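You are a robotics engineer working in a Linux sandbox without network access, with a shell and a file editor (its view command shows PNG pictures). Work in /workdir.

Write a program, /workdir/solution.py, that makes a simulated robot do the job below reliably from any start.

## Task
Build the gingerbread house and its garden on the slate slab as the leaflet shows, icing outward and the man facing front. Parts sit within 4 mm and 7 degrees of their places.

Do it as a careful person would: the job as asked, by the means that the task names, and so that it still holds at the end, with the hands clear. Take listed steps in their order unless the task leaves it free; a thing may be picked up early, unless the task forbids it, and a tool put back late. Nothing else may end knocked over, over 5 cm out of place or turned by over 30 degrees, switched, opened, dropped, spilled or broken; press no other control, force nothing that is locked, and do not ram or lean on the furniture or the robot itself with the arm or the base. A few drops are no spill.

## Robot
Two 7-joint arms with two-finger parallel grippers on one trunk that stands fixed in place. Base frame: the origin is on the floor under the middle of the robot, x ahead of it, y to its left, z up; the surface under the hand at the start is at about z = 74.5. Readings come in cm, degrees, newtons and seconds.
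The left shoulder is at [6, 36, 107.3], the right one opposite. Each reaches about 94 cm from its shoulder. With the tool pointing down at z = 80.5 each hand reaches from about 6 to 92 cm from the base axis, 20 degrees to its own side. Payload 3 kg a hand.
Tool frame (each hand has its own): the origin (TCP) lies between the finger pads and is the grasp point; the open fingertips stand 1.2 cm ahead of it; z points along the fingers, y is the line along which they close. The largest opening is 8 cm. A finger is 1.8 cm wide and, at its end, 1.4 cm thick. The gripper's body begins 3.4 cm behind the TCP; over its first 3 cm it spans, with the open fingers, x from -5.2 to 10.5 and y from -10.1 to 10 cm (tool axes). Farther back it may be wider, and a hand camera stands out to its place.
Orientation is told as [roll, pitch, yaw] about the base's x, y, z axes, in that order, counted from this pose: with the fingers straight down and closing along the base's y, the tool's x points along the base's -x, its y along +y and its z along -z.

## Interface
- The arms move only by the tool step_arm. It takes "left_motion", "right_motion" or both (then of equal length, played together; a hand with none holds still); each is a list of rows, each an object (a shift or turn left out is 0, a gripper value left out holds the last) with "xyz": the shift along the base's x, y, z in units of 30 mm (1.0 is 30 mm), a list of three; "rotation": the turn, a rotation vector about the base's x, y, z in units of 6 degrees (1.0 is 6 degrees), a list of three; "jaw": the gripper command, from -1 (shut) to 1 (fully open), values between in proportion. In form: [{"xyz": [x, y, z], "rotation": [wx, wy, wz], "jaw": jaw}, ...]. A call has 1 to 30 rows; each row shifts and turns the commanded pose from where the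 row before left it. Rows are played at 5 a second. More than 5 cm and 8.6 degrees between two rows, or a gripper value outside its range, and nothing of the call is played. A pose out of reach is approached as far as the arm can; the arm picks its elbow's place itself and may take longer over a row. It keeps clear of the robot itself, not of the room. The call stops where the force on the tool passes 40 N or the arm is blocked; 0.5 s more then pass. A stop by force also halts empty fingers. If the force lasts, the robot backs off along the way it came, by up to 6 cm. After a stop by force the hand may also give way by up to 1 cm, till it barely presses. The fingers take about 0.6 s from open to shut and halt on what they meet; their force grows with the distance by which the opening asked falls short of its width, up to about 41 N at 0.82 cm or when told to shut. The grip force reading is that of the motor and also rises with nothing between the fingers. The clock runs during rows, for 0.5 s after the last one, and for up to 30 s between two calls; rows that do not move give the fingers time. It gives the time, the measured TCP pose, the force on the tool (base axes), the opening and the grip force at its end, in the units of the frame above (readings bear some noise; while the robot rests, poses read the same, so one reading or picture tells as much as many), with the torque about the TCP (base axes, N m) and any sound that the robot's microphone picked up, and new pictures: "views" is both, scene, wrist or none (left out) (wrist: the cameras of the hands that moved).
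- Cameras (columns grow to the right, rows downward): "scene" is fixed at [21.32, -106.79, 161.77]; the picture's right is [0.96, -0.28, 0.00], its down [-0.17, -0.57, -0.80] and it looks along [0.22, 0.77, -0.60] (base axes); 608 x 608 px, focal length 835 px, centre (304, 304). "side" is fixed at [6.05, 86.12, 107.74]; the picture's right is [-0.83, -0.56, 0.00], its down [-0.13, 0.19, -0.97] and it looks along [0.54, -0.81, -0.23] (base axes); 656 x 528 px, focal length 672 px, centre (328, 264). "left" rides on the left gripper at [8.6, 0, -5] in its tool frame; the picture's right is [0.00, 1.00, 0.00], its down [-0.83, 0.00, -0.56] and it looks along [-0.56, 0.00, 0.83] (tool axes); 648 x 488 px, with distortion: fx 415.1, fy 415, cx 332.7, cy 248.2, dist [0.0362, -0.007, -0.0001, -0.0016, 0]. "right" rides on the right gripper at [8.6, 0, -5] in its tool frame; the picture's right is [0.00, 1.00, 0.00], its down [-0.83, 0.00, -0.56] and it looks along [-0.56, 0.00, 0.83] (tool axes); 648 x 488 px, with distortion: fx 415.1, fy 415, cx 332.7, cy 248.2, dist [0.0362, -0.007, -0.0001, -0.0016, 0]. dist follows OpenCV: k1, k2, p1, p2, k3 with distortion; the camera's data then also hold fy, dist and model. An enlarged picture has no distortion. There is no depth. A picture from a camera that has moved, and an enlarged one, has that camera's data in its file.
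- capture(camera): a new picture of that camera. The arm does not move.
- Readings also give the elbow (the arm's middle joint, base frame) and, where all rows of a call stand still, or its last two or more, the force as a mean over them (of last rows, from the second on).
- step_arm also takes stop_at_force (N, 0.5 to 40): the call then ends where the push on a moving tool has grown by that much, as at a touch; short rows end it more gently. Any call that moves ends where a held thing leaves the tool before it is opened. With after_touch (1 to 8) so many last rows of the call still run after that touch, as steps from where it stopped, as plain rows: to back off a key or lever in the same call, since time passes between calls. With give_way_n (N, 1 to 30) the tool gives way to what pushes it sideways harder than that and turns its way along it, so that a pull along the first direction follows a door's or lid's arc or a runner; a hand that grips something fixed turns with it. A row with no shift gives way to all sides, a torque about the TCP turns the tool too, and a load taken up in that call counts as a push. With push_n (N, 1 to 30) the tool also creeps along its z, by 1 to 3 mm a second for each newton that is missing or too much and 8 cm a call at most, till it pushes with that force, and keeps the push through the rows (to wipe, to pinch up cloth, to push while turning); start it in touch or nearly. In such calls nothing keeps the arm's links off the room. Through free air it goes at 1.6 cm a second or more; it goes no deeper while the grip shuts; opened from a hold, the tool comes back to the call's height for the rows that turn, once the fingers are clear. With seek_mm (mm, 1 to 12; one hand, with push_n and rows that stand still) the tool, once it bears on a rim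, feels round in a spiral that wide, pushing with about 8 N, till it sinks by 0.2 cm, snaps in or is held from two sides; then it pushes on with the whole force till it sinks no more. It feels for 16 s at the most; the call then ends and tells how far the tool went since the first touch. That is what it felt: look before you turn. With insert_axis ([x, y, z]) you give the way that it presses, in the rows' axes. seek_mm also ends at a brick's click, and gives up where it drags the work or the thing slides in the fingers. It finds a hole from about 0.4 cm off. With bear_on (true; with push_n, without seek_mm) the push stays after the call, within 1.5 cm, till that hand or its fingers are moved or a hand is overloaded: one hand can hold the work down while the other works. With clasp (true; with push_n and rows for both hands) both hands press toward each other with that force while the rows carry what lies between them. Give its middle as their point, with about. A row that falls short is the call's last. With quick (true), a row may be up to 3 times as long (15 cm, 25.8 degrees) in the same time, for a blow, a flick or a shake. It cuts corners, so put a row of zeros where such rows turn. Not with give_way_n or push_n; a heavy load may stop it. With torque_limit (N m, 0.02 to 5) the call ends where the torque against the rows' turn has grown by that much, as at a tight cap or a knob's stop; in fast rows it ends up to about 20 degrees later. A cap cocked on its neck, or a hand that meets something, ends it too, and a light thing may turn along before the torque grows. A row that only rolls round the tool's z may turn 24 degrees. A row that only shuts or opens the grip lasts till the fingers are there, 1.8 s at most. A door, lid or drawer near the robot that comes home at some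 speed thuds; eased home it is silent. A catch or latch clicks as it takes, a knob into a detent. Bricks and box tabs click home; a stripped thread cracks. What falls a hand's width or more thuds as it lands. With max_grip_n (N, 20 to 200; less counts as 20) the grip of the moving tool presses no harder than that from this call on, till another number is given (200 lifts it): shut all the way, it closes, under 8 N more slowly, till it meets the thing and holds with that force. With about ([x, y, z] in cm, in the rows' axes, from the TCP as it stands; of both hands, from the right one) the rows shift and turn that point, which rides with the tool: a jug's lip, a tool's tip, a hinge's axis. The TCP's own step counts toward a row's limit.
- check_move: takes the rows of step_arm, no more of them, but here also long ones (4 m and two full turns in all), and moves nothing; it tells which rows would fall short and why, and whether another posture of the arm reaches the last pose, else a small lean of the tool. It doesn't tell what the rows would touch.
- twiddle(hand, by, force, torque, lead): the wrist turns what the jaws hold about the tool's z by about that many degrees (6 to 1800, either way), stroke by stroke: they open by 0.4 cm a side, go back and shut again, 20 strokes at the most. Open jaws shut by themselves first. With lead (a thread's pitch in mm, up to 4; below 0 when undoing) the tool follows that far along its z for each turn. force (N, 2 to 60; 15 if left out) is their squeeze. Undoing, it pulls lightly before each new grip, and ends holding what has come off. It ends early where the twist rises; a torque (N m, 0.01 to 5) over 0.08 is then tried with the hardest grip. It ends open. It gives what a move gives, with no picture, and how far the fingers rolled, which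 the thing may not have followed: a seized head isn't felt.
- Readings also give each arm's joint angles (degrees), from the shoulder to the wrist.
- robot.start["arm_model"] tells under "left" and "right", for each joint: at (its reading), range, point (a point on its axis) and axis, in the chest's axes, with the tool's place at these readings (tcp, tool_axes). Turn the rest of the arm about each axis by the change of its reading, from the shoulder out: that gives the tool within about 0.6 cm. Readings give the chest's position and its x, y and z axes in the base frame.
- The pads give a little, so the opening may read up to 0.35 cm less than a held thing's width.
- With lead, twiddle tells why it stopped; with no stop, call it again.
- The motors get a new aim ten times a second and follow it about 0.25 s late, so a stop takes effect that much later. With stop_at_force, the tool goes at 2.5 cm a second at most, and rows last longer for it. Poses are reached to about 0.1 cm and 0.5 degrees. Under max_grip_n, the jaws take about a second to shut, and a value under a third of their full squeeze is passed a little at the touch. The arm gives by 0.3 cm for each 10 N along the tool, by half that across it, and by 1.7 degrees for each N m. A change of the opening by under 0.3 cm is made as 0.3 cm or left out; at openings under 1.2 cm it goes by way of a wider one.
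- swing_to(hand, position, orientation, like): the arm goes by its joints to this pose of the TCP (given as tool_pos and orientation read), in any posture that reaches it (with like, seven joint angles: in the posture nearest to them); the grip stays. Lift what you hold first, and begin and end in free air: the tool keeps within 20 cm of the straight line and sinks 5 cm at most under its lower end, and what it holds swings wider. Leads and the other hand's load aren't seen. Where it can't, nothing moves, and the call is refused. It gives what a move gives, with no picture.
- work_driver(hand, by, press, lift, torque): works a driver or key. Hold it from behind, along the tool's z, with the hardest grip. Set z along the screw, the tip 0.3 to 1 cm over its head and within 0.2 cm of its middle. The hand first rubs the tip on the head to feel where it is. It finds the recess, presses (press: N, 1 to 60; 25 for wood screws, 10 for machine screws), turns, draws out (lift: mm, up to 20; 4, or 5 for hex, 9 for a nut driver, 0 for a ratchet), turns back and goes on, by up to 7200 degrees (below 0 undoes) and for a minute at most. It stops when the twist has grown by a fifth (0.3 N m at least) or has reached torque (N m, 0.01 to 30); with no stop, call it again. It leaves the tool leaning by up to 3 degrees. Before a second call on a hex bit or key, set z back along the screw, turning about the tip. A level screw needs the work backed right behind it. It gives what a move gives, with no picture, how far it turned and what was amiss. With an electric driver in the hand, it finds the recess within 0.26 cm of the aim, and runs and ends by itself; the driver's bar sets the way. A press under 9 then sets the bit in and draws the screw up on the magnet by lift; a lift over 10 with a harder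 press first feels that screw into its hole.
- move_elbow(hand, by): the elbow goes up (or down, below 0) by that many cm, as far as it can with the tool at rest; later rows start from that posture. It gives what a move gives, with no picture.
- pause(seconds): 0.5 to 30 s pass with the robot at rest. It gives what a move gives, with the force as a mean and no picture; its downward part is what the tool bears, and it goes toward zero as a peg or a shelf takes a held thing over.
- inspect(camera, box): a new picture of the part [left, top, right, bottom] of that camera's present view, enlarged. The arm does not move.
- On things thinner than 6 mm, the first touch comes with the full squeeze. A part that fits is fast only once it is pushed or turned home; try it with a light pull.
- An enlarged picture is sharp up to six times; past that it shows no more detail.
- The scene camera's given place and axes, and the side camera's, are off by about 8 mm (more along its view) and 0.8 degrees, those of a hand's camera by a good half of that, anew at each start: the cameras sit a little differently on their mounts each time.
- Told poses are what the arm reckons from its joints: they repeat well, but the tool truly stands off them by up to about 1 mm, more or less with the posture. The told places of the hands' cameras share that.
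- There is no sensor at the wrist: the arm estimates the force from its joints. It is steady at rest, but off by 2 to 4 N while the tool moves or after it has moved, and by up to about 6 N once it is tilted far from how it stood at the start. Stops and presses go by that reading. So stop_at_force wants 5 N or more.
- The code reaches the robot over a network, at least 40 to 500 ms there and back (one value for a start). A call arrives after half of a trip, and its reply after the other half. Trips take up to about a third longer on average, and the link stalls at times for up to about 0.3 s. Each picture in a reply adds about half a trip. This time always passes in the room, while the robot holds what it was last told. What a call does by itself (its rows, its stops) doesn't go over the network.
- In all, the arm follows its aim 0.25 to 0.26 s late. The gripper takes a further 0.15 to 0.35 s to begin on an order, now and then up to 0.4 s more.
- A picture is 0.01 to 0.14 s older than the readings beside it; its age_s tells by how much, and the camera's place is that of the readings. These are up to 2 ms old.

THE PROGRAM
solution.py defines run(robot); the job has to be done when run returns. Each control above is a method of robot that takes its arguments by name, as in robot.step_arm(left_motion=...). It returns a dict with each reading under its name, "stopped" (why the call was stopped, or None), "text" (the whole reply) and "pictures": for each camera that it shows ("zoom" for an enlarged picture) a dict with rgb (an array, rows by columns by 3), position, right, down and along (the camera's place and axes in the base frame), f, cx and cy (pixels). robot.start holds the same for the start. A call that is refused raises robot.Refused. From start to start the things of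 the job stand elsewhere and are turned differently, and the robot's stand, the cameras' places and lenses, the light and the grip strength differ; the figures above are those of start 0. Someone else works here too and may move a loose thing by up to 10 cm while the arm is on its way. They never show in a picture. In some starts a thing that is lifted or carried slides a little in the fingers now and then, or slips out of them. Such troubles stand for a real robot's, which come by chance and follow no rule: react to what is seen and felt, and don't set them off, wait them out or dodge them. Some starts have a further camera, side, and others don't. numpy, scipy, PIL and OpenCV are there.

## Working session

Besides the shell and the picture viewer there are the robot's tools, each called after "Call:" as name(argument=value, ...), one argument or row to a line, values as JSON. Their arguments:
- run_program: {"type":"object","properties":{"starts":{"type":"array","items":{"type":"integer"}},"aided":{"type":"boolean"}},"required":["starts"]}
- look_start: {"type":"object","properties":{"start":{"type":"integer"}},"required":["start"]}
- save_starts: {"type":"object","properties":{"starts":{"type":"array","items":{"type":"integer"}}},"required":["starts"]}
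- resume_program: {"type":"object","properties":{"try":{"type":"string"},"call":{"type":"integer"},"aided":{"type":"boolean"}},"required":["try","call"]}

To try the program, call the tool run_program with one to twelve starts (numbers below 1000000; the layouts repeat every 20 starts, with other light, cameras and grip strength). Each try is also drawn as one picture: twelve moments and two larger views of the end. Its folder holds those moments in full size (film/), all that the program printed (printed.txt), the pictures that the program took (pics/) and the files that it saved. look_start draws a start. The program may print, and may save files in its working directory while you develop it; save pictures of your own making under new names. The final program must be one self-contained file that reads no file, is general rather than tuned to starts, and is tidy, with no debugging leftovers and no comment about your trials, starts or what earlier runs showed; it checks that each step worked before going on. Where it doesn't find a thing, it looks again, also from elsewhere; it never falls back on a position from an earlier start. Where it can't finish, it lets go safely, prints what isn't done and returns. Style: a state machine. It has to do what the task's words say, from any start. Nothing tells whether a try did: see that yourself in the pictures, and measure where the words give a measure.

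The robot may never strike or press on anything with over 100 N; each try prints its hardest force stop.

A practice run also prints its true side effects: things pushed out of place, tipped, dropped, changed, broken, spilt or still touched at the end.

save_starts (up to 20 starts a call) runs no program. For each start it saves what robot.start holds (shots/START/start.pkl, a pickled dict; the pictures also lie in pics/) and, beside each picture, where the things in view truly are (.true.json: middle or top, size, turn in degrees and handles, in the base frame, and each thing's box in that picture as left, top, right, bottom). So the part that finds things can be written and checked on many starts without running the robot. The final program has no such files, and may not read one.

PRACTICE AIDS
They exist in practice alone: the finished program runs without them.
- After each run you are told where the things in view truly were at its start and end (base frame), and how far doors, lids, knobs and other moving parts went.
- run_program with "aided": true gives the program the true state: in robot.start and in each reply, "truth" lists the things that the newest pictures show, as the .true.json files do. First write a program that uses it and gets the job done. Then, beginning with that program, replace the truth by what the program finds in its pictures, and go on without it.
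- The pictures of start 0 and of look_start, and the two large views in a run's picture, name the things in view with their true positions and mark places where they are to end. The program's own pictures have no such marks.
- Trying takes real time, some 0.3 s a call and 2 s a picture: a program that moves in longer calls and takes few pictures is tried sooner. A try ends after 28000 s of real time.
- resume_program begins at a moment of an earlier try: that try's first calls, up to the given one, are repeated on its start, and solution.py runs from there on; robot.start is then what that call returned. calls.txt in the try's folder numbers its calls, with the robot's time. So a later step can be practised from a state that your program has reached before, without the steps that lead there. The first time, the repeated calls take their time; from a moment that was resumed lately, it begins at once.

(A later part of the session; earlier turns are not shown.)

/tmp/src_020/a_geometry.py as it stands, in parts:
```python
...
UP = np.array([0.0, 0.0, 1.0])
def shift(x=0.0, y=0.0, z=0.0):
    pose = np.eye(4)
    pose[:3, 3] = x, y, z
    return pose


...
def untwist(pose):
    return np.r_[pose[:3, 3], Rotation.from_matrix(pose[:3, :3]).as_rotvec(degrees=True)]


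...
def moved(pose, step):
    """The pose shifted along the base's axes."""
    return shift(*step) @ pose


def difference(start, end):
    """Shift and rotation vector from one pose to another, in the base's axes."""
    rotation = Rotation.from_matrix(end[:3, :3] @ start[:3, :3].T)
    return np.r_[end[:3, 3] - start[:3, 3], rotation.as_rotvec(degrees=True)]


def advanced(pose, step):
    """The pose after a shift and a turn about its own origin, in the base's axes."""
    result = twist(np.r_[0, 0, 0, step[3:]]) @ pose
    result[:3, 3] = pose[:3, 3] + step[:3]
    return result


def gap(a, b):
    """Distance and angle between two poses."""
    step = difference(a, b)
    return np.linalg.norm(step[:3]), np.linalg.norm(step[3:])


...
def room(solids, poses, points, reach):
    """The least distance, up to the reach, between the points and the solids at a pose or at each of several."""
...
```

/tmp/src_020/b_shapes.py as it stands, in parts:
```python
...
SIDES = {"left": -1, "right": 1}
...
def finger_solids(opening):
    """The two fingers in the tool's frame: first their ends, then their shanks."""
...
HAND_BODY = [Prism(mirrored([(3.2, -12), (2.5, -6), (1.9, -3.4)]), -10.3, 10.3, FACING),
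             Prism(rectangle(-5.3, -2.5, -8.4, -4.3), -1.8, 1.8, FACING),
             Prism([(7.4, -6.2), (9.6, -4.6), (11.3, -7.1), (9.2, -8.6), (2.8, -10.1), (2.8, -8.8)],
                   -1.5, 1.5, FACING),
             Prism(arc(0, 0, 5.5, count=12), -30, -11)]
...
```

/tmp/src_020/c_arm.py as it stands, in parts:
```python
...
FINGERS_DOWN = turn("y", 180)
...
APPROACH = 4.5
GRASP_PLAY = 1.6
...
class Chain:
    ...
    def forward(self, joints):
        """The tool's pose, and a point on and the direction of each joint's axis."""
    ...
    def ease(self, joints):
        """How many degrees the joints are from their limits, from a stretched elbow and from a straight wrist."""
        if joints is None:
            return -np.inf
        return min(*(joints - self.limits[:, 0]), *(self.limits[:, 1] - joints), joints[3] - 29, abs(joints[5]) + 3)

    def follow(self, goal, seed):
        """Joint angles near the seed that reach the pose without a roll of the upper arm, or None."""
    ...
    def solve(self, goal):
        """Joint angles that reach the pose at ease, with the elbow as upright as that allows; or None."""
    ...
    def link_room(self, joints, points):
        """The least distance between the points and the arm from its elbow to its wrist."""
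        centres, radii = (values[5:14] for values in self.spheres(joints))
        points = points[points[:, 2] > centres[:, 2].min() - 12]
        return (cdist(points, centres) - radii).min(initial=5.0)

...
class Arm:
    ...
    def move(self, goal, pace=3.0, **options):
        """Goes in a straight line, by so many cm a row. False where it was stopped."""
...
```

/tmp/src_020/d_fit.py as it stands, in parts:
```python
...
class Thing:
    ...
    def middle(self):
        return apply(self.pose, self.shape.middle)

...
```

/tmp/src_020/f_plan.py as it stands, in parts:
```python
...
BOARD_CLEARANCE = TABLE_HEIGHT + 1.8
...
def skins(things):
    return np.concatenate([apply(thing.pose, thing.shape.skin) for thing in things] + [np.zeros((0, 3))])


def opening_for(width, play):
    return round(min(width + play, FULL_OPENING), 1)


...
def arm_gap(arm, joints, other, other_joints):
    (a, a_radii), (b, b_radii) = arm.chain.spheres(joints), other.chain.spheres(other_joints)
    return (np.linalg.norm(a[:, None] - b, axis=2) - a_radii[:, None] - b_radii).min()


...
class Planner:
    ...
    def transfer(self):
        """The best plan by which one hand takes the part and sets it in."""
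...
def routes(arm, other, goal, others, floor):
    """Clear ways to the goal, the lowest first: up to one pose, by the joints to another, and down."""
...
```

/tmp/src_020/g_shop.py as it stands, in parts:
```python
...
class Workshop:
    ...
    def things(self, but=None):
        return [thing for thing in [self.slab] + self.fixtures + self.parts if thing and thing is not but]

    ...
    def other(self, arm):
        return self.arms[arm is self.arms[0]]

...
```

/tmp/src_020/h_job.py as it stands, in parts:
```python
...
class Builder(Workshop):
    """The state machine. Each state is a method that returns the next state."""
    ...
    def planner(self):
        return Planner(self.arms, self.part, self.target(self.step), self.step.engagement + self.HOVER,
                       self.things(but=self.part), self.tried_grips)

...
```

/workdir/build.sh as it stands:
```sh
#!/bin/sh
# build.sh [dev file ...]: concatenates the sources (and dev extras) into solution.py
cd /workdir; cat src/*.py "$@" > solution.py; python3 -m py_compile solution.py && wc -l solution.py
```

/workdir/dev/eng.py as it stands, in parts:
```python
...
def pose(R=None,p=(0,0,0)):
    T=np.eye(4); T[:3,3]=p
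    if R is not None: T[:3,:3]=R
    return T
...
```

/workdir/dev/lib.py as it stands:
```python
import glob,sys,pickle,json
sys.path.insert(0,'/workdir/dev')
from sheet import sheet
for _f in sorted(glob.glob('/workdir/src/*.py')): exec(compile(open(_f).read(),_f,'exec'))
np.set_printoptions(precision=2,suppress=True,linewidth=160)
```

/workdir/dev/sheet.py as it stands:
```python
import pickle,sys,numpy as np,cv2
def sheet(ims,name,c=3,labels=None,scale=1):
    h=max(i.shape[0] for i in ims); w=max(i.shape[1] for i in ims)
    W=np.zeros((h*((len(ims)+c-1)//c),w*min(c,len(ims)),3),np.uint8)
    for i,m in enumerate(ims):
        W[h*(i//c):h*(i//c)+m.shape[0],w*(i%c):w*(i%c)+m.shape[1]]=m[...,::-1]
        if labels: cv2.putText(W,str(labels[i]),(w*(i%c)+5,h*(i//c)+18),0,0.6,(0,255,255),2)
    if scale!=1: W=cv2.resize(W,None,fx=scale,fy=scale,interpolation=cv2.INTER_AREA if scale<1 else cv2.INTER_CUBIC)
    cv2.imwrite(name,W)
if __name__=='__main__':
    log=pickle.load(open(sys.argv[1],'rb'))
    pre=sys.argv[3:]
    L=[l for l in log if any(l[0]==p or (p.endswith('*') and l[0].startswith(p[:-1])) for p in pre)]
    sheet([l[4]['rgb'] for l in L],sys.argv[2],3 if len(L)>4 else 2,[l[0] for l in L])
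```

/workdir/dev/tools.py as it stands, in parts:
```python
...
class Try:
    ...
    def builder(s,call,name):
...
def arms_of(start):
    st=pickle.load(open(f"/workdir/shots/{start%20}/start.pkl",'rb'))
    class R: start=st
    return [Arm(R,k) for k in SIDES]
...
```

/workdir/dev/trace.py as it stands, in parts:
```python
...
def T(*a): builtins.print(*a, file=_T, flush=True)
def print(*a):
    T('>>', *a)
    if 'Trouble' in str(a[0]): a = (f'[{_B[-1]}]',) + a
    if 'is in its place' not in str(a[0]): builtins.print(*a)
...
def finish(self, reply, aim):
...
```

```bash
cd /workdir; grep -n -E "\[fence\]" runs/014_start17/trace.txt; sed -n '/^decide \[fence\]/,$p' runs/020_start37/trace.txt | head -60 | cut -c1-220
```

```text
351:locate [fence] call 436 t 775.4 real 1225
355:reach [fence] call 440 t 782.5 real 1262
357:grasp [fence] call 443 t 807.5 real 1280
360:lift [fence] call 447 t 811.5 real 1286
361:carry [fence] call 448 t 816.1 real 1289
366:align [fence] call 455 t 834.1 real 1323
367:insert [fence] call 456 t 836.6 real 1325
371:release [fence] call 462 t 841.4 real 1336
372:check [fence] call 464 t 846.8 real 1341
377:choose [fence] call 467 t 846.8 real 1344
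decide [fence] call 474 t 794.2 real 1245
   transfer right [-0.   -0.09  2.34] w 6.4 tilt 15 15 drop 0.05 cost 4.3 40s
reach [fence] call 474 t 794.2 real 1285
   fit#218 fence v[190] agree 0.87 seen 88 [ 0.07  0.08 -0.04 -0.11 -0.28  0.11]
grasp [fence] call 477 t 820.1 real 1303
   fit#219 fence v[191] agree 0.90 seen 51 [ 0.04 -0.02  0.06 -0.06 -0.11 -0.04]
   closed 6.05
lift [fence] call 481 t 823.6 real 1309
carry [fence] call 482 t 827.6 real 1312
   setting right [ 0.   -0.09  2.34] w 6.05 tilt 15 15 drop 0.05 cost 1.3 0s
   STOP right stopped (right hand): the held thing left the tool; the commanded pose is now the measured [] [0.5, -0.8, -0.2] left to go [-16.18  18.01   2.98] w 4.74
>> Trouble: the right arm was stopped on its way
recover [fence] call 484 t 830.8 real 1317
>> Trouble: the fence slipped out of the fingers
recover [fence] call 485 t 830.8 real 1319
search [fence] call 486 t 830.8 real 1322
   fit#220 slab v[192] agree 0.68 seen 289 [ 0.17  0.17 -0.07  0.01 -0.03  0.04]
   fit#221 slab v[193] agree 0.60 seen 276 [ 0.12  0.09  0.03 -0.01  0.   -0.06]
   fit#222 slab v[194] agree 0.64 seen 216 [ 0.1   0.05 -0.17  0.04 -0.01 -0.05]
   fit#223 slab v[195] agree 0.60 seen 465 [ 0.12  0.25 -0.08 -0.   -0.03  0.06]
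   identify#224 v[192, 193, 194, 195] 1/1 11s fence [ 58.  -34.9  76.2] up [-0.13 -0.99  0.09]
   fit#225 stick v[192, 193, 194, 195] agree 0.46 seen 65 [ 0.18 -0.02 -0.03 -0.02  0.25 -0.03]
   fit#226 tall tree v[192, 193, 194, 195] agree 0.66 seen 11 [-0.06 -0.04 -0.04  0.03 -0.21  0.04]
   fit#227 tall tree v[192, 193, 194, 195] agree 0.57 seen 387 [-0.04 -0.02 -0.02  0.08  0.09  0.44]
   fit#228 man v[192, 193, 194, 195] agree 0.77 seen 48 [-0.04  0.09  0.07 -0.35 -0.48  0.61]
   fit#229 man v[192, 193, 194, 195] agree 0.77 seen 48 [-0.04  0.09  0.07 -0.35 -0.48  0.61]
   fit#230 fence v[192, 193, 194, 195] agree 0.83 seen 330 [-0.    0.    0.    0.47 -0.48 -0.06]
choose [fence] call 496 t 860.9 real 1357
locate [fence] call 496 t 860.9 real 1357
   fit#231 slab v[196, 197] agree 0.64 seen 299 [ 0.02  0.07 -0.02  0.07 -0.05  0.14]
   fit#232 fence v[197] agree 0.91 seen 102 [-0.08  0.15 -0.04  0.97  0.16 -0.1 ]
decide [fence] call 499 t 869.7 real 1371
   transfer NO PLAN 0s
   relay right [-0.8  -0.95  1.7 ] w 3.4 tilt 10 False drop 0.0 cost 8.3 48s
reach [fence] call 499 t 869.7 real 1419
   fit#233 fence v[198] agree 0.83 seen 98 [ 0.19  0.    0.04 -0.34 -0.44  0.07]
grasp [fence] call 502 t 906.7 real 1444
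   fit#234 fence v[199] agree 0.77 seen 70 [-0.01 -0.01 -0.01 -0.14 -0.22 -0.02]
   closed 3.15
lift [fence] call 506 t 910.2 real 1449
carry [fence] call 507 t 914.1 real 1452
   setting NO PLAN 0s
present [fence] call 507 t 914.1 real 1452
   handover left [0.   0.46 2.46] w 6.4 tilt 129 68 drop 0.05 cost 4.0 34s
   fit#235 slab v[201, 202] agree 0.28 seen 163 [-0.06 -0.25  0.03 -0.02 -0.05 -0.04]
   fit#236 slab v[200] agree 0.53 seen 112 [ 0.1   0.1   0.   -0.01  0.04 -0.02]
   fit#237 fence v[200, 202] agree 0.74 seen 147 tool [ 0.04  0.02 -0.22  0.78 -0.34 -0.34]
   handover left [0.   0.46 2.46] w 6.4 tilt 68 68 drop 0.05 cost 4.0 21s
reach [fence] call 514 t 953.8 real 1564
   fit#238 fence v[203] agree 0.70 seen 45 [ 0.11  0.07 -0.02  0.09 -0.21  0.34]
grasp [fence] call 518 t 985.4 real 1601
   fit#239 fence v[204] agree 0.84 seen 39 [-0.01 -0.   -0.    0.24 -0.66  0.06]
   closed 6.28
take_over [fence] call 522 t 988.6 real 1608
carry [fence] call 525 t 1001.8 real 1622
   setting left [0.   0.46 2.46] w 6.28 tilt 68 45 drop 0.05 cost 0.9 0s
   fit#240 slab v[206, 207] agree 0.39 seen 387 [ 0.07 -0.04 -0.02 -0.01 -0.13  0.01]
   fit#241 slab v[205] agree 0.57 seen 176 [0.01 0.04 0.   0.07 0.04 0.12]
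   fit#242 fence v[205, 207] agree 0.78 seen 154 tool [ 0.04  0.02 -0.05 -0.52 -1.12 -0.17]
align [fence] call 532 t 1020.4 real 1649
```

```bash
cd /workdir; cat > /tmp/sw2.py <<'EOF'

def run(robot):
    b = Builder(robot); L, A = b.arms
    def sw(A, j, tag, shot=True):
        j = np.array(j, float); goal = A.chain.forward(j)[0]; j0 = A.joints
        t0 = robot.pause(seconds=0.5)['clock']
        o = Rotation.from_matrix((goal @ FINGERS_DOWN)[:3, :3]).as_euler("xyz", degrees=True)
        try: r = robot.swing_to(hand=A.side, position=list(goal[:3, 3]), orientation=list(o), like=list(j))
        except robot.Refused as e: T(tag, 'refused', e); return
        A.finish(r, goal); d = A.joints - j0
        T(tag, 'max', round(np.abs(d).max()), 'dist', round(gap(A.chain.forward(j0)[0], goal)[0]), 'time', round(r['clock'] - t0, 1), 'miss', A.joints - j, r['stopped'], A.opening, r['text'][:300].replace('\n', '|') if tag == 'the swing' else '')
        if shot: robot.capture(camera='scene')
    L.move(moved(L.aim, 8 * UP))
    sw(L, [-32.7, -36.1, 0.1, 148.5, 0.3, 67.6, -32.6], 'park')
    A.move(moved(A.aim, 8 * UP))
    first = np.array([0.7, 15.95, -0.1, 133.38, 18.01, 32.31, 35.5]); last = np.array([53.52, -6.39, 0, 151.39, -128.83, 40.96, -118.93])
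    sw(A, first, 'first')
    for u in np.linspace(0, 1, 5)[1:]: sw(A, first + (last - first) * u, f'leg {u}')
    for u in np.linspace(1, 0, 5)[1:]: sw(A, first + (last - first) * u, f'leg {u}', False)
    robot.capture(camera='scene')
    sw(A, last, 'the swing')
EOF
./build.sh dev/trace.py /tmp/sw2.py
```

```text
2421 solution.py
```

Call:
resume_program(
  try="014_start17",
  call=448,
)

```text
start 17: the program ran to its end; ended at 864 s after 32 calls; force stops 0; side effects: gb fence is still touched; picture: runs/023_start17/film.png
truly, at the start (base frame, cm): slate slab middle [46.5, -6.4, 75.6], turned -82.0 degrees; gingerbread wall middle [36.0, 20.2, 78.3], turned -89.0 degrees; gingerbread door gable middle [50.5, 20.4, 80.9], turned -89.0 degrees; short biscuit tree middle [35.9, 31.7, 78.3], turned -89.0 degrees; tall biscuit tree middle [50.4, 31.9, 79.3], turned -89.0 degrees; gingerbread roof middle [39.4, -32.2, 76.4], turned -86.0 degrees; gingerbread wall middle [43.0, 20.3, 78.3], turned -89.0 degrees; gingerbread plain gable middle [58.5, 20.5, 80.9], turned -89.0 degrees; short biscuit tree middle [42.9, 31.8, 78.3], turned -89.0 degrees; tall biscuit tree middle [58.4, 32.0, 79.3], turned -89.0 degrees; gingerbread roof middle [39.1, -48.4, 76.4], turned -81.0 degrees; gingerbread man middle [57.4, -31.5, 78.6], turned -86.0 degrees; chocolate biscuit fence middle [58.1, -41.5, 77.0], turned -86.0 degrees; candy stick middle [51.3, -36.9, 76.6], turned 5.0 degrees; gingerbread leaflet middle [80.4, -5.5, 87.8], turned -87.0 degrees; first biscuit board middle [47.5, 24.4, 75.3], turned -89.0 degrees
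truly, at the end (base frame, cm): slate slab middle [46.5, -6.4, 75.6], turned -82.0 degrees; gingerbread wall middle [47.6, -0.5, 80.0], turned -168.0 degrees; gingerbread door gable middle [43.2, -5.0, 83.0], turned -81.0 degrees; short biscuit tree middle [48.9, 5.3, 78.9], turned -82.0 degrees; tall biscuit tree middle [48.9, 5.3, 79.9], turned -172.0 degrees; gingerbread roof middle [48.0, -14.2, 80.1], turned -52.0 degrees; gingerbread wall middle [49.5, -9.9, 78.9], turned 8.0 degrees; gingerbread plain gable middle [51.9, -3.4, 84.3], turned 98.0 degrees; short biscuit tree middle [52.1, -17.0, 78.9], turned -82.0 degrees; tall biscuit tree middle [52.0, -17.0, 79.9], turned -172.0 degrees; gingerbread roof middle [38.8, 6.6, 79.8], turned -22.0 degrees; gingerbread man middle [37.7, 0.9, 79.2], turned -82.0 degrees; chocolate biscuit fence middle [40.3, 0.5, 97.7], turned -160.0 degrees; candy stick middle [28.8, -2.6, 75.0], turned 102.0 degrees; first biscuit board middle [47.5, 24.4, 75.3], turned -89.0 degrees; gingerbread leaflet middle [80.4, -5.5, 87.8], turned -87.0 degrees
```

```bash
cd /workdir; cat runs/023_start17/trace.txt | cut -c1-500; ls runs/023_start17/pics | tail -12; python3 - <<'EOF'
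import glob,cv2,numpy as np
F=sorted(glob.glob('/workdir/runs/023_start17/pics/*scene.png'))[-8:]
ims=[cv2.imread(f)[60:460,100:500] for f in F]
cv2.imwrite('/tmp/s.png',np.vstack([np.hstack(ims[:4]),np.hstack(ims[4:8])]))
EOF
```

```text
park max 101 dist 45 time 3.3 miss [-0.7  0.   0.5  0.1  0.4  0.  -0.4] None 4.38 
first max 43 dist 8 time 1.9 miss [ 0.   -0.05  0.1   0.12  0.19 -0.31 -0.1 ] None 6.0 
leg 0.25 max 38 dist 10 time 1.9 miss [-0.8  -0.06  0.88  0.02 -0.7   0.13  0.91] None 6.0 
leg 0.5 max 40 dist 9 time 2.1 miss [-1.91 -0.08  1.95  0.02 -0.09  0.06  0.02] None 6.0 
leg 0.75 max 38 dist 10 time 2.2 miss [-9.22  0.    9.22 -0.09  0.02  0.    0.42] None 6.0 
leg 1.0 max 39 dist 13 time 2.1 miss [-3.92 -0.11  3.9  -0.09  0.43 -0.46  0.13] None 6.0 
leg 0.75 max 39 dist 13 time 2.1 miss [ 2.18  0.   -1.98  0.01 -0.18  0.4   0.32] None 6.0 
leg 0.5 max 38 dist 10 time 2.2 miss [ 7.49 -0.08 -7.45  0.12  0.81 -0.34 -0.68] None 6.0 
leg 0.25 max 39 dist 9 time 2.1 miss [ 0.2  -0.06 -0.22  0.22  0.   -0.37 -0.09] None 6.0 
leg 0.0 max 38 dist 10 time 1.8 miss [ 1.2   0.05 -1.2  -0.18  0.29  0.29 -0.2 ] None 6.0 
the swing max 154 dist 41 time 6.7 miss [-2.52 -0.11  2.5  -0.09  0.03 -0.46  0.03] None 6.0 clock: 863.3|left_tool_pos: [35.93, 55.05, 109.98]|left_orientation: [-0.2, -0.1, 0.0]|left_ft_force: [-0.2, 0.4, -0.1]|left_torque: [-0.05, 0.09, -0.15]|left_grip_width: 4.38|left_finger_force: 0.0|left_joint angles: [-33.3, -36.1, 0.6, 148.5, 0.6, 67.6, -33.0]|left_elbow: [-3.9, 29.4, 137.69]|righ
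507_scene.json
507_scene.png
510_scene.json
510_scene.png
513_scene.json
513_scene.png
516_scene.json
516_scene.png
525_scene.json
525_scene.png
528_scene.json
528_scene.png
```

View /tmp/s.png

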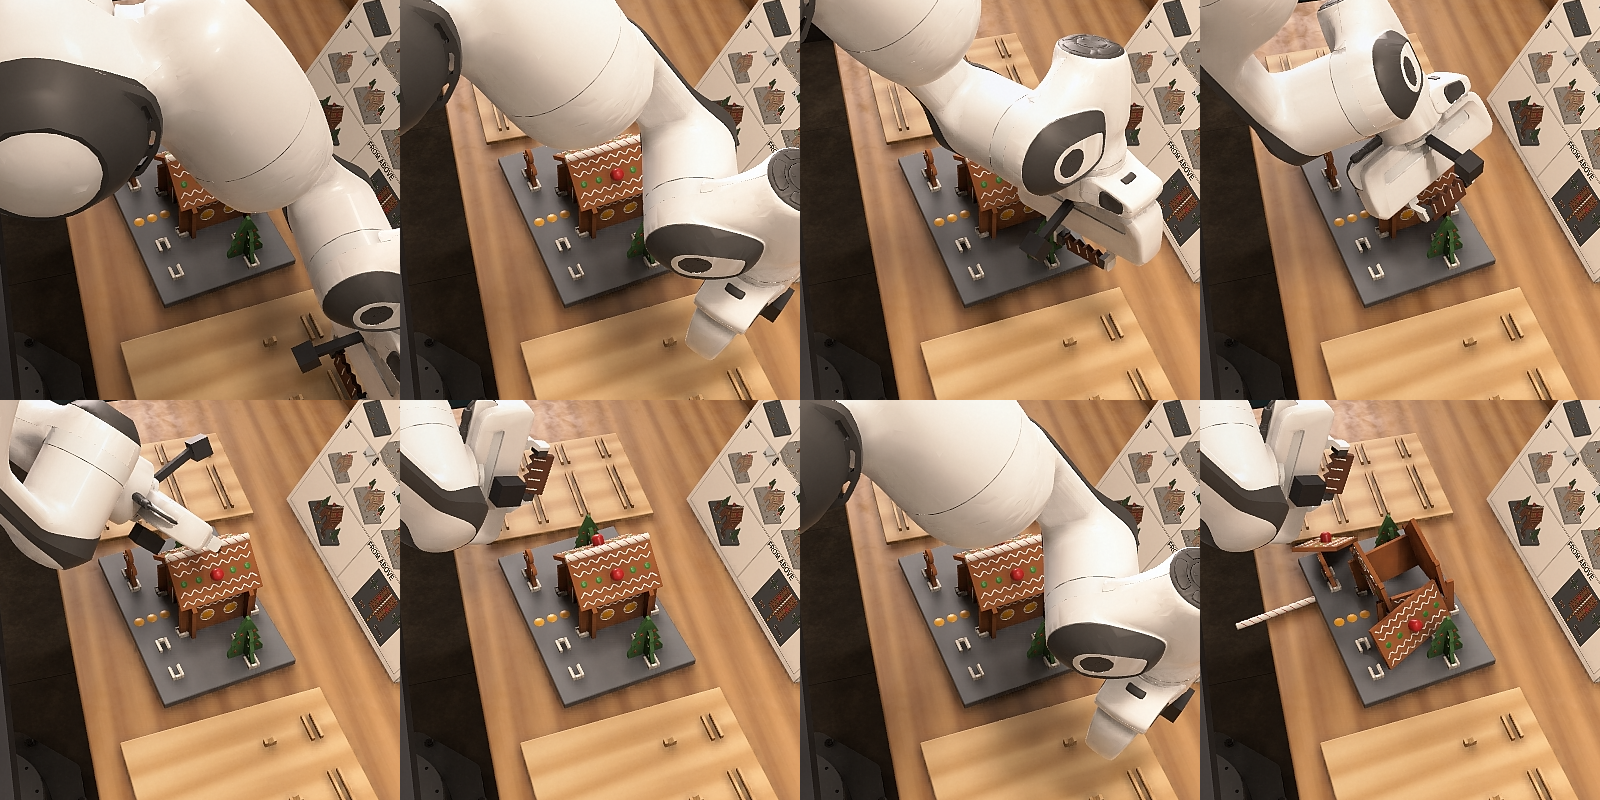

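```bash
cd /workdir; export PYTHONPATH=dev:/tmp:$PYTHONPATH; cat > /tmp/nl.py <<'EOF'
from tools import *
def dev(ch,a,b):
    A,B,M=(ch.forward(q)[0] for q in (a,b,(a+b)/2))
    d,an=gap(M,advanced(A,difference(A,B)/2)); return d+an/5
for name in ('020_start39','020_start32'):
    R=Try(name); arms={a.side:a for a in arms_of(int(name[-2:]))}
    for tol in (1.0,1.5,2.0):
        tot=0;n=0;worst=0
        for side in SIDES:
            Q=[v['joints'][side] for v in R.log['views']]
            for a,b in zip(Q,Q[1:]):
                if np.abs(a-b).max()<25: continue
                ch=arms[side].chain
                for k in range(1,12):
                    W=np.linspace(a,b,k+1)
                    if max(dev(ch,x,y) for x,y in zip(W,W[1:]))<tol and np.abs(a-b).max()/k<90: break
                tot+=k;n+=1;worst=max(worst,k)
        print(name,tol,n,tot,worst)
EOF
python3 /tmp/nl.py; grep -c swing_to runs/020_start39/calls.txt; grep -h REFUSED runs/020_*/trace.txt | cut -c1-160 | sed 's/[0-9.]\+/N/g' | sort | uniq -c
```

```text
020_start39 1.0 74 231 7
020_start39 1.5 74 189 5
020_start39 2.0 74 174 5
020_start32 1.0 89 258 6
020_start32 1.5 89 226 5
020_start32 2.0 89 203 5
86
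      7    REFUSED swing_to it found no way there; nothing moved
```

```bash
cd /workdir; grep -n -B12 -A6 "finds no clear way" runs/020_start35/trace.txt | cut -c1-200 | head -120
```

```text
338-   fit#167 slab v[157, 158] agree 0.60 seen 680 [-0.09  0.07  0.    0.13 -0.04  0.05]
339-   fit#168 slab v[156] agree 0.65 seen 145 [-0.06  0.07 -0.03  0.05  0.07 -0.01]
340-   fit#169 tall tree v[156, 158] agree 0.55 seen 267 [ 0.02 -0.02  0.04 -0.18 -0.07 -0.21]
341->> The right tall tree is in its place.
342-choose [right tall tree] call 397 t 706.1 real 1103
343-locate [man] call 397 t 706.1 real 1103
344-   fit#170 slab v[159, 160] agree 0.64 seen 126 [-0.1   0.1  -0.08  0.01  0.02 -0.01]
345-   fit#171 man v[160] agree 0.69 seen 134 [-0.11 -0.32  0.21  0.22 -0.08  1.34]
346-   fit#172 man v[160] agree 0.50 seen 84 [-0.14 -0.33  0.21  0.23  0.13  1.23]
347-decide [man] call 400 t 712.0 real 1116
348-   transfer right [0.   0.   5.65] w 0.7 tilt 0 0 drop 0.05 cost 1.7 3s
349-reach [man] call 400 t 712.0 real 1121
350:>> Trouble: the right arm finds no clear way
351-recover [man] call 402 t 719.3 real 1127
352-search [man] call 403 t 719.3 real 1129
353-   fit#173 slab v[161] agree 0.58 seen 319 [-0.16  0.15  0.07  0.01 -0.06  0.06]
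354-   fit#174 slab v[162] agree 0.53 seen 326 [-0.2  -0.04  0.04  0.07 -0.01 -0.02]
355-   fit#175 slab v[163] agree 0.57 seen 300 [-0.11 -0.01  0.07 -0.01  0.   -0.02]
356-   fit#176 stick v[161, 162, 163] agree 0.85 seen 52 [ 0.02  0.01 -0.02  0.01  0.    0.01]
--
358-   fit#178 tall tree v[161, 162, 163] agree 0.48 seen 273 [-0.06  0.13 -0.07 -0.81 -0.19 -0.83]
359-   fit#179 man v[161, 162, 163] agree 0.65 seen 257 [ 0.12  0.23 -0.19 -0.86  0.36 -0.03]
360-   fit#180 man v[161, 162, 163] agree 0.37 seen 270 [ 0.12  0.24 -0.18 -0.29  0.43 -0.12]
361-   fit#181 fence v[161, 162, 163] agree 0.73 seen 199 [-0.02 -0.06  0.01 -0.29  1.2  -0.06]
362-choose [man] call 409 t 733.8 real 1143
363-locate [man] call 409 t 733.8 real 1143
364-   fit#182 slab v[164, 165] agree 0.65 seen 126 [-0.11  0.11 -0.09  0.01  0.01  0.02]
365-   fit#183 man v[165] agree 0.68 seen 133 [-0.17 -0.24  0.18  0.68 -0.25 -0.08]
366-   fit#184 man v[165] agree 0.50 seen 83 [-0.22 -0.27  0.19  0.61  0.06 -0.3 ]
367-decide [man] call 412 t 740.4 real 1152
368-   transfer right [0.   0.   5.65] w 0.7 tilt 0 0 drop 0.05 cost 3.5 11s
369-reach [man] call 412 t 740.4 real 1163
370:>> Trouble: the right arm finds no clear way
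371-recover [man] call 414 t 754.5 real 1175
372-search [man] call 415 t 754.5 real 1178
373-   fit#185 slab v[166] agree 0.58 seen 309 [-0.24  0.13  0.03  0.01 -0.05  0.09]
374-   fit#186 slab v[167] agree 0.57 seen 321 [-0.12  0.14  0.04 -0.   -0.08  0.08]
375-   fit#187 slab v[168] agree 0.56 seen 299 [-0.15  0.02  0.02  0.01  0.02 -0.04]
376-   fit#188 stick v[166, 167, 168] agree 0.84 seen 51 [ 0.01 -0.01 -0.02  0.01 -0.03 -0.02]
--
378-   fit#190 tall tree v[166, 167, 168] agree 0.51 seen 243 [-0.04  0.08 -0.11 -0.56  0.26 -0.33]
379-   fit#191 man v[166, 167, 168] agree 0.70 seen 255 [ 0.18  0.2  -0.23  0.08  0.18 -0.01]
380-   fit#192 man v[166, 167, 168] agree 0.41 seen 270 [ 0.18  0.2  -0.23  0.06  0.14 -0.04]
381-   fit#193 fence v[166, 167, 168] agree 0.83 seen 185 [-0.01 -0.15 -0.08  0.19  0.21 -0.01]
382-choose [man] call 421 t 769.1 real 1194
383-locate [man] call 421 t 769.1 real 1194
384-   fit#194 slab v[169, 170] agree 0.65 seen 126 [-0.1   0.1  -0.06  0.01  0.01 -0.01]
385-   fit#195 man v[170] agree 0.68 seen 135 [-0.09 -0.21  0.25  0.01 -0.26 -0.03]
386-   fit#196 man v[170] agree 0.50 seen 84 [-0.14 -0.24  0.27 -0.11 -0.08 -0.15]
387-decide [man] call 424 t 775.7 real 1204
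388-   transfer right [0.   0.   3.95] w 4.88 tilt 15 15 drop 0.05 cost 3.8 21s
389-reach [man] call 424 t 775.7 real 1224
390:>> Trouble: the right arm finds no clear way
391-recover [man] call 426 t 790.6 real 1236
392-search [man] call 427 t 790.6 real 1239
393-   fit#197 slab v[171] agree 0.60 seen 369 [-0.14  0.11  0.09  0.01 -0.03  0.06]
394-   fit#198 slab v[172] agree 0.59 seen 321 [-0.1   0.17  0.01 -0.01 -0.07  0.07]
395-   fit#199 slab v[173] agree 0.58 seen 320 [-0.11  0.01  0.06 -0.   -0.01 -0.07]
396-   fit#200 stick v[171, 172, 173] agree 0.84 seen 45 [ 0.01  0.01 -0.01  0.02  0.07  0.14]
--
398-   fit#202 tall tree v[171, 172, 173] agree 0.51 seen 263 [-0.04  0.08 -0.12 -0.31 -0.13 -0.15]
399-   fit#203 man v[171, 172, 173] agree 0.71 seen 256 [ 0.08  0.21 -0.23  0.08  0.21 -0.02]
400-   fit#204 man v[171, 172, 173] agree 0.40 seen 270 [ 0.08  0.21 -0.23  0.02  0.28 -0.  ]
401-   fit#205 fence v[171, 172, 173] agree 0.84 seen 185 [-0.02 -0.14 -0.05  0.05  0.03 -0.04]
402-choose [man] call 433 t 805.4 real 1256
403-locate [man] call 433 t 805.4 real 1256
404-   fit#206 slab v[174, 175] agree 0.64 seen 124 [-0.13  0.12 -0.08  0.    0.01  0.  ]
405-   fit#207 man v[175] agree 0.65 seen 134 [-0.08 -0.17  0.21 -0.   -0.17  0.31]
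406-   fit#208 man v[175] agree 0.51 seen 83 [-0.21 -0.28  0.27 -0.29  0.15 -0.14]
407-decide [man] call 436 t 812.0 real 1266
408-   transfer right [0.   0.   3.95] w 4.88 tilt 15 15 drop 0.05 cost 3.8 10s
409-reach [man] call 436 t 812.0 real 1275
410:>> Trouble: the right arm finds no clear way
411-recover [man] call 438 t 825.1 real 1285
412-search [man] call 439 t 825.1 real 1287
413-   fit#209 slab v[176] agree 0.70 seen 154 [-0.07  0.08 -0.1   0.02  0.   -0.02]
414-   fit#210 slab v[177] agree 0.67 seen 422 [-0.19  0.16  0.01 -0.03 -0.04  0.02]
415-   fit#211 slab v[178] agree 0.55 seen 224 [-0.12 -0.01 -0.01  0.03 -0.   -0.03]
416-   fit#212 slab v[179] agree 0.59 seen 397 [-0.1   0.11  0.01 -0.02 -0.05  0.09]
```

```bash
cd /workdir; export PYTHONPATH=dev:/tmp:$PYTHONPATH; sed -n 416,450p runs/020_start35/trace.txt | grep -v "fit#" | cut -c1-200; cat > /tmp/r2.py <<'EOF'
from tools import *
import lib
R=Try('020_start35')
B=R.builder(400,'decide')
P=B.planner().transfer(); a=P.arm; a.opening=opening_for(P.grip.width,GRASP_PLAY)
goal=B.part.pose@P.grip.pose@shift(z=-APPROACH)
print(a.side,untwist(goal@FINGERS_DOWN),a.chain.solve(goal),'from',a.aim[:3,3],a.joints,'other',B.other(a).aim[:3,3])
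print([ (t.kind,t.middle.round(1)) for t in B.things()])
o=B.other(a)
around=skins(B.things())
fin=a.chain.solve(goal)
print('gap',arm_gap(a,fin,o,o.joints))
seed=fin
for h in (0,3,6,10,14,19,25):
    T=moved(goal,h*UP); j=a.chain.follow(T,seed); seed=j
    print(h,j,round(a.chain.ease(j),1),room(HAND_BODY+finger_solids(a.opening),T,around,5).round(2),round(a.chain.link_room(j,around),1))
print(len(list(routes(a,o,goal,B.things(),BOARD_CLEARANCE))))
EOF
python3 /tmp/r2.py; sed -n 399,404p runs/020_start35/calls.txt
```

```text
choose [man] call 449 t 853.1 real 1313
locate [man] call 449 t 853.1 real 1313
decide [man] call 452 t 857.6 real 1321
   transfer right [-0.12  0.    6.22] w 0.7 tilt 30 30 drop 0.05 cost 4.4 31s
   dragging Plan(cost=inf, arm=None, grip=None, goal=None, drop=0.0) 0s
reach [man] call 452 t 857.6 real 1352
grasp [man] call 455 t 874.7 real 1365
   closed 0.62
lift [man] call 459 t 878.5 real 1371
carry [man] call 460 t 883.5 real 1374
   setting right [-0.13  0.    6.22] w 0.62 tilt 30 30 drop 0.05 cost 1.8 0s
align [man] call 467 t 900.1 real 1404
   setting right [-0.13  0.01  6.61] w 0.62 tilt 30 30 drop 0.05 cost 1.2 0s
align [man] call 471 t 902.8 real 1410
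insert [man] call 472 t 905.5 real 1412
right [ 68.03 -37.75  85.68   0.07  -0.18  90.23] [ -1.66  29.03  -0.   111.8    0.26  39.1  -92.06] from [ 56.33 -47.33  90.56] [ -14.5    7.4   -0.2  139.6   62.4   28.  -109.8] other [ 56.43 -23.37  85.39]
[('slab', array([ 53.4, -10.6,  75.6])), ('leaflet', array([ 88.3, -12.5,  88.1])), ('first board', array([56.9, 19.6, 75.3])), ('second board', array([ 57. , -43.4,  75.4])), ('roof', array([56. , -7.2, 85.5])), ('short tree', array([57.6,  0.6, 78.9])), ('wall', array([56. , -6.2, 78.9])), ('roof', array([ 55.7, -14.2,  85.6])), ('short tree', array([ 57.1, -22. ,  78.9])), ('wall', array([ 55.8, -15.2,  78.9])), ('tall tree', array([57.7,  0.6, 80. ])), ('door gable', array([ 51.3, -10.7,  81.5])), ('stick', array([ 55.9, -10.7,  87.8])), ('tall tree', array([ 57.1, -22. ,  79.9])), ('man', array([ 68. , -37.7,  78.8])), ('fence', array([ 68.2, -47.4,  76.9])), ('plain gable', array([ 60.4, -10.7,  81.5]))]
gap -4.061919321971635
0 [ -1.66  29.03  -0.   111.8    0.26  39.1  -92.06] 42.1 2.51 5.0
3 [ -1.67  25.85  -0.   111.72   0.24  42.36 -92.04] 45.4 5.0 5.0
6 [ -1.67  22.91  -0.   111.24   0.23  45.78 -92.03] 48.8 5.0 5.0
10 [ -1.67  19.42  -0.   109.97   0.21  50.54 -92.  ] 53.5 5.0 5.0
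14 [ -1.68  16.45  -0.   107.97   0.2   55.5  -91.99] 58.5 5.0 5.0
19 [ -1.68  13.54  -0.   104.44   0.19  61.96 -91.96] 65.0 5.0 5.0
25 [ -1.68  11.31  -0.    98.59   0.18  70.04 -91.94] 69.6 5.0 5.0
0
399 712.3 s capture
400 712.7 s inspect
401 715.6 s step_arm
402 719.3 s swing_to
403 723.0 s pause
404 727.1 s swing_to
```

```bash
cd /workdir; export PYTHONPATH=dev:/tmp:$PYTHONPATH; cat > /tmp/r2.py <<'EOF'
from tools import *
import lib
R=Try('020_start35')
for S in R.log['states']:
    if 380<S['call']<456: print(S['name'],S['call'],[(a['aim'][:3,3].round(0),a['joints'].round(0)) for a in S['arms']][0],S['arms'][1]['aim'][:3,3].round(0))
B=R.builder(403,'search')
a,o=B.arms
around=skins(B.things())
seed=a.joints
print(a.chain.limits, untwist(a.aim@FINGERS_DOWN))
for h in (0,3,6,10,14,19,25):
    T=moved(a.aim,h*UP); j=a.chain.follow(T,seed); seed=j
    print(h,j,round(a.chain.ease(j),1),room(HAND_BODY+finger_solids(a.opening),T,around,5).round(2),round(a.chain.link_room(j,around),1), arm_gap(a,j,o,o.joints))
for x,y in ((36, 55), (42, 42), (48, 30)):
    goal=shift(x,y,110)@FINGERS_DOWN
    print(len(list(routes(a,o,goal,B.things(),BOARD_CLEARANCE))))
EOF
python3 /tmp/r2.py; sed -n 394,412p runs/020_start35/calls.txt
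```

```text
align 384 (array([ 57., -22.,  89.]), array([ 52.,  64.,   1.,  44., -16.,  80., -36.])) [ 68. -42.  99.]
insert 385 (array([ 57., -22.,  89.]), array([ 52.,  66.,   1.,  39., -15.,  83., -36.])) [ 68. -42.  99.]
release 392 (array([ 57., -22.,  81.]), array([ 52.,  74.,   1.,  37., -16.,  78., -35.])) [ 68. -42.  99.]
check 394 (array([ 56., -23.,  85.]), array([ 53.,  77.,   0.,  25., -14.,  87., -37.])) [ 68. -42.  99.]
choose 397 (array([ 56., -23.,  85.]), array([ 53.,  77.,   0.,  25., -14.,  87., -37.])) [ 68. -42.  99.]
locate 397 (array([ 56., -23.,  85.]), array([ 53.,  77.,   0.,  25., -14.,  87., -37.])) [ 68. -42.  99.]
decide 400 (array([ 56., -23.,  85.]), array([ 53.,  77.,   0.,  25., -14.,  87., -37.])) [ 56. -47.  91.]
reach 400 (array([ 56., -23.,  85.]), array([ 53.,  77.,   0.,  25., -14.,  87., -37.])) [ 56. -47.  91.]
recover 402 (array([ 56., -23.,  85.]), array([ 53.,  77.,   0.,  25., -14.,  87., -37.])) [ 36. -55. 110.]
search 403 (array([ 56., -23.,  85.]), array([ 53.,  76.,   0.,  26., -14.,  86., -37.])) [ 36. -55. 110.]
choose 409 (array([ 56., -23.,  85.]), array([ 53.,  76.,   0.,  26., -14.,  86., -37.])) [ 82. -38. 106.]
locate 409 (array([ 56., -23.,  85.]), array([ 53.,  76.,   0.,  26., -14.,  86., -37.])) [ 82. -38. 106.]
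decide 412 (array([ 56., -23.,  85.]), array([ 53.,  76.,   0.,  26., -14.,  86., -37.])) [ 56. -47.  91.]
reach 412 (array([ 56., -23.,  85.]), array([ 53.,  76.,   0.,  26., -14.,  86., -37.])) [ 56. -47.  91.]
recover 414 (array([ 56., -23.,  85.]), array([ 53.,  76.,   0.,  26., -14.,  86., -37.])) [ 36. -55. 110.]
search 415 (array([ 56., -23.,  85.]), array([ 54.,  76.,  -1.,  27., -13.,  86., -37.])) [ 36. -55. 110.]
choose 421 (array([ 56., -23.,  85.]), array([ 54.,  76.,  -1.,  27., -13.,  86., -37.])) [ 82. -38. 106.]
locate 421 (array([ 56., -23.,  85.]), array([ 54.,  76.,  -1.,  27., -13.,  86., -37.])) [ 82. -38. 106.]
decide 424 (array([ 56., -23.,  85.]), array([ 54.,  76.,  -1.,  27., -13.,  86., -37.])) [ 56. -47.  91.]
reach 424 (array([ 56., -23.,  85.]), array([ 54.,  76.,  -1.,  27., -13.,  86., -37.])) [ 56. -47.  91.]
recover 426 (array([ 56., -23.,  85.]), array([ 54.,  76.,  -1.,  27., -13.,  86., -37.])) [ 36. -55. 110.]
search 427 (array([ 56., -23.,  85.]), array([ 54.,  76.,  -2.,  27., -12.,  86., -37.])) [ 36. -55. 110.]
choose 433 (array([ 56., -23.,  85.]), array([ 54.,  76.,  -2.,  27., -12.,  86., -37.])) [ 82. -38. 106.]
locate 433 (array([ 56., -23.,  85.]), array([ 54.,  76.,  -2.,  27., -12.,  86., -37.])) [ 82. -38. 106.]
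decide 436 (array([ 56., -23.,  85.]), array([ 54.,  76.,  -2.,  27., -12.,  86., -37.])) [ 56. -47.  91.]
reach 436 (array([ 56., -23.,  85.]), array([ 54.,  76.,  -2.,  27., -12.,  86., -37.])) [ 56. -47.  91.]
recover 438 (array([ 56., -23.,  85.]), array([ 54.,  76.,  -2.,  27., -12.,  86., -37.])) [ 36. -55. 110.]
search 439 (array([ 56., -23.,  85.]), array([ 54.,  76.,  -4.,  27., -10.,  86., -37.])) [ 36. -55. 110.]
choose 449 (array([ 36.,  55., 110.]), array([-32., -36.,  -0., 148.,  -0.,  68., -32.])) [ 60. -49. 106.]
locate 449 (array([ 36.,  55., 110.]), array([-32., -36.,  -0., 148.,  -0.,  68., -32.])) [ 60. -49. 106.]
decide 452 (array([ 36.,  55., 110.]), array([-32., -36.,  -0., 148.,  -0.,  68., -32.])) [ 57. -42.  94.]
reach 452 (array([ 36.,  55., 110.]), array([-32., -36.,  -0., 148.,  -0.,  68., -32.])) [ 57. -42.  94.]
grasp 455 (array([ 36.,  55., 110.]), array([-32., -36.,  -0., 148.,  -0.,  68., -32.])) [ 68. -35.  86.]
[[-164.  164.]
 [ -99.   99.]
 [-164.  164.]
 [   6.  174.]
 [-164.  164.]
 [ -33.  179.]
 [-209.  119.]] [ 56.43 -23.37  85.39  16.56   7.5  -91.33]
394 706.1 s step_arm
395 706.3 s capture
396 706.7 s capture
397 707.1 s inspect
398 712.0 s swing_to
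399 712.3 s capture
400 712.7 s inspect
401 715.6 s step_arm
402 719.3 s swing_to
403 723.0 s pause
404 727.1 s swing_to
405 727.3 s capture
406 729.7 s swing_to
407 730.0 s capture
408 733.8 s swing_to
409 734.1 s capture
410 740.4 s swing_to
411 740.6 s capture
412 741.0 s inspectTraceback (most recent call last):
  File "/tmp/r2.py", line 13, in <module>
    print(h,j,round(a.chain.ease(j),1),room(HAND_BODY+finger_solids(a.opening),T,around,5).round(2),round(a.chain.link_room(j,around),1), arm_gap(a,j,o,o.joints))
                                                                                                          ~~~~~~~~~~~~~~~~~^^^^^^^^^^
  File "/workdir/src/c_arm.py", line 107, in link_room
    centres, radii = (values[5:14] for values in self.spheres(joints))
                                                 ~~~~~~~~~~~~^^^^^^^^
  File "/workdir/src/c_arm.py", line 98, in spheres
    tool, points, _ = self.forward(joints)
                      ~~~~~~~~~~~~^^^^^^^^
  File "/workdir/src/c_arm.py", line 44, in forward
    for i, angle in enumerate(np.radians(joints - self.rest)):
                                         ~~~~~~~^~~~~~~~~~~
TypeError: unsupported operand type(s) for -: 'NoneType' and 'float'
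```

```bash
cd /workdir; export PYTHONPATH=dev:/tmp:$PYTHONPATH; cat > /tmp/r3.py <<'EOF'
import pickle,glob,numpy as np
for d in sorted(glob.glob('/workdir/runs/01[4-9]_*')+glob.glob('/workdir/runs/020_*')):
    try: L=pickle.load(open(d+'/log.pkl','rb'))
    except Exception: continue
    rows=[(a['joints'][3],S['name'],S['step'],i) for S in L.get('states',[]) for i,a in enumerate(S['arms']) if 'joints' in a]
    if rows:
        m=min(rows,key=lambda r:r[0])
        if m[0]<55: print(d[-11:],m)
EOF
python3 /tmp/r3.py; cat dev/plans.py
```

```text
014_start11 (np.float64(48.9), 'check', 8, 0)
014_start13 (np.float64(46.9), 'check', 8, 0)
014_start16 (np.float64(52.1), 'choose', 12, 0)
014_start17 (np.float64(49.4), 'grasp', 7, 1)
014_start18 (np.float64(39.7), 'check', 10, 0)
014_start19 (np.float64(53.2), 'check', 8, 0)
014_start21 (np.float64(38.5), 'lift', 10, 1)
014_start22 (np.float64(48.9), 'check', 8, 0)
016_start16 (np.float64(52.7), 'align', 12, 0)
016_start20 (np.float64(49.7), 'align', 12, 0)
016_start24 (np.float64(54.4), 'lift', 0, 1)
016_start26 (np.float64(43.5), 'align', 12, 0)
016_start28 (np.float64(44.6), 'check', 8, 0)
016_start29 (np.float64(47.1), 'align', 12, 0)
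016_start31 (np.float64(48.0), 'check', 8, 0)
018_start16 (np.float64(53.0), 'align', 12, 0)
018_start20 (np.float64(49.5), 'align', 12, 0)
018_start24 (np.float64(52.7), 'search', 9, 1)
018_start26 (np.float64(43.8), 'align', 12, 0)
018_start28 (np.float64(46.9), 'align', 4, 1)
018_start29 (np.float64(46.1), 'align', 12, 0)
020_start32 (np.float64(28.7), 'check', 10, 0)
020_start33 (np.float64(51.6), 'search', 8, 0)
020_start35 (np.float64(25.1), 'check', 10, 0)
020_start36 (np.float64(53.0), 'align', 12, 0)
020_start37 (np.float64(40.0), 'search', 4, 1)
020_start38 (np.float64(38.3), 'check', 10, 0)
020_start39 (np.float64(53.4), 'check', 8, 0)
020_start40 (np.float64(38.6), 'align', 3, 1)
020_start41 (np.float64(37.8), 'align', 5, 0)
020_start42 (np.float64(41.8), 'check', 8, 0)
020_start43 (np.float64(49.7), 'align', 3, 1)
from tools import *
for i in map(int,sys.argv[1:]):
    s,T,L=start_data(i)
    class R: start=s
    B=Builder(R); things=true_things(T); B.slab=[t for t in things if t.kind=='slab'][0]; B.parts=sorted([t for t in things if t.kind!='slab'],key=lambda t:t.middle[0])
    B.fixtures=[Thing('leaflet zone',shift(*B.slab.pose[:3,3]))]; B.find_boards([])
    print('layout',i)
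    for st in B.steps:
        B.step=st; parts=[t for t in B.loose() if t.kind==st.kind]
        if not parts: print('  ',st.name,'not in truth'); B.parts.append(Thing(st.kind,B.target(st))); continue
        B.part=part=parts[0]; t=time.time()
        P=B.planner().transfer()
        if P:
            tl=lambda T:round(np.degrees(np.arccos(np.clip(-T[2,2],-1,1))))
            print('  ',st.name,P.arm.side,P.grip.pose[:3,3].round(1),'w',P.grip.width,'tilt',tl(part.pose@P.grip.pose),tl(P.goal@P.grip.pose),P.drop,round(P.cost,1),f'{time.time()-t:.0f}s')
        else: print('  ',st.name,'NO PLAN',f'{time.time()-t:.0f}s')
        part.pose=B.target(st)
```

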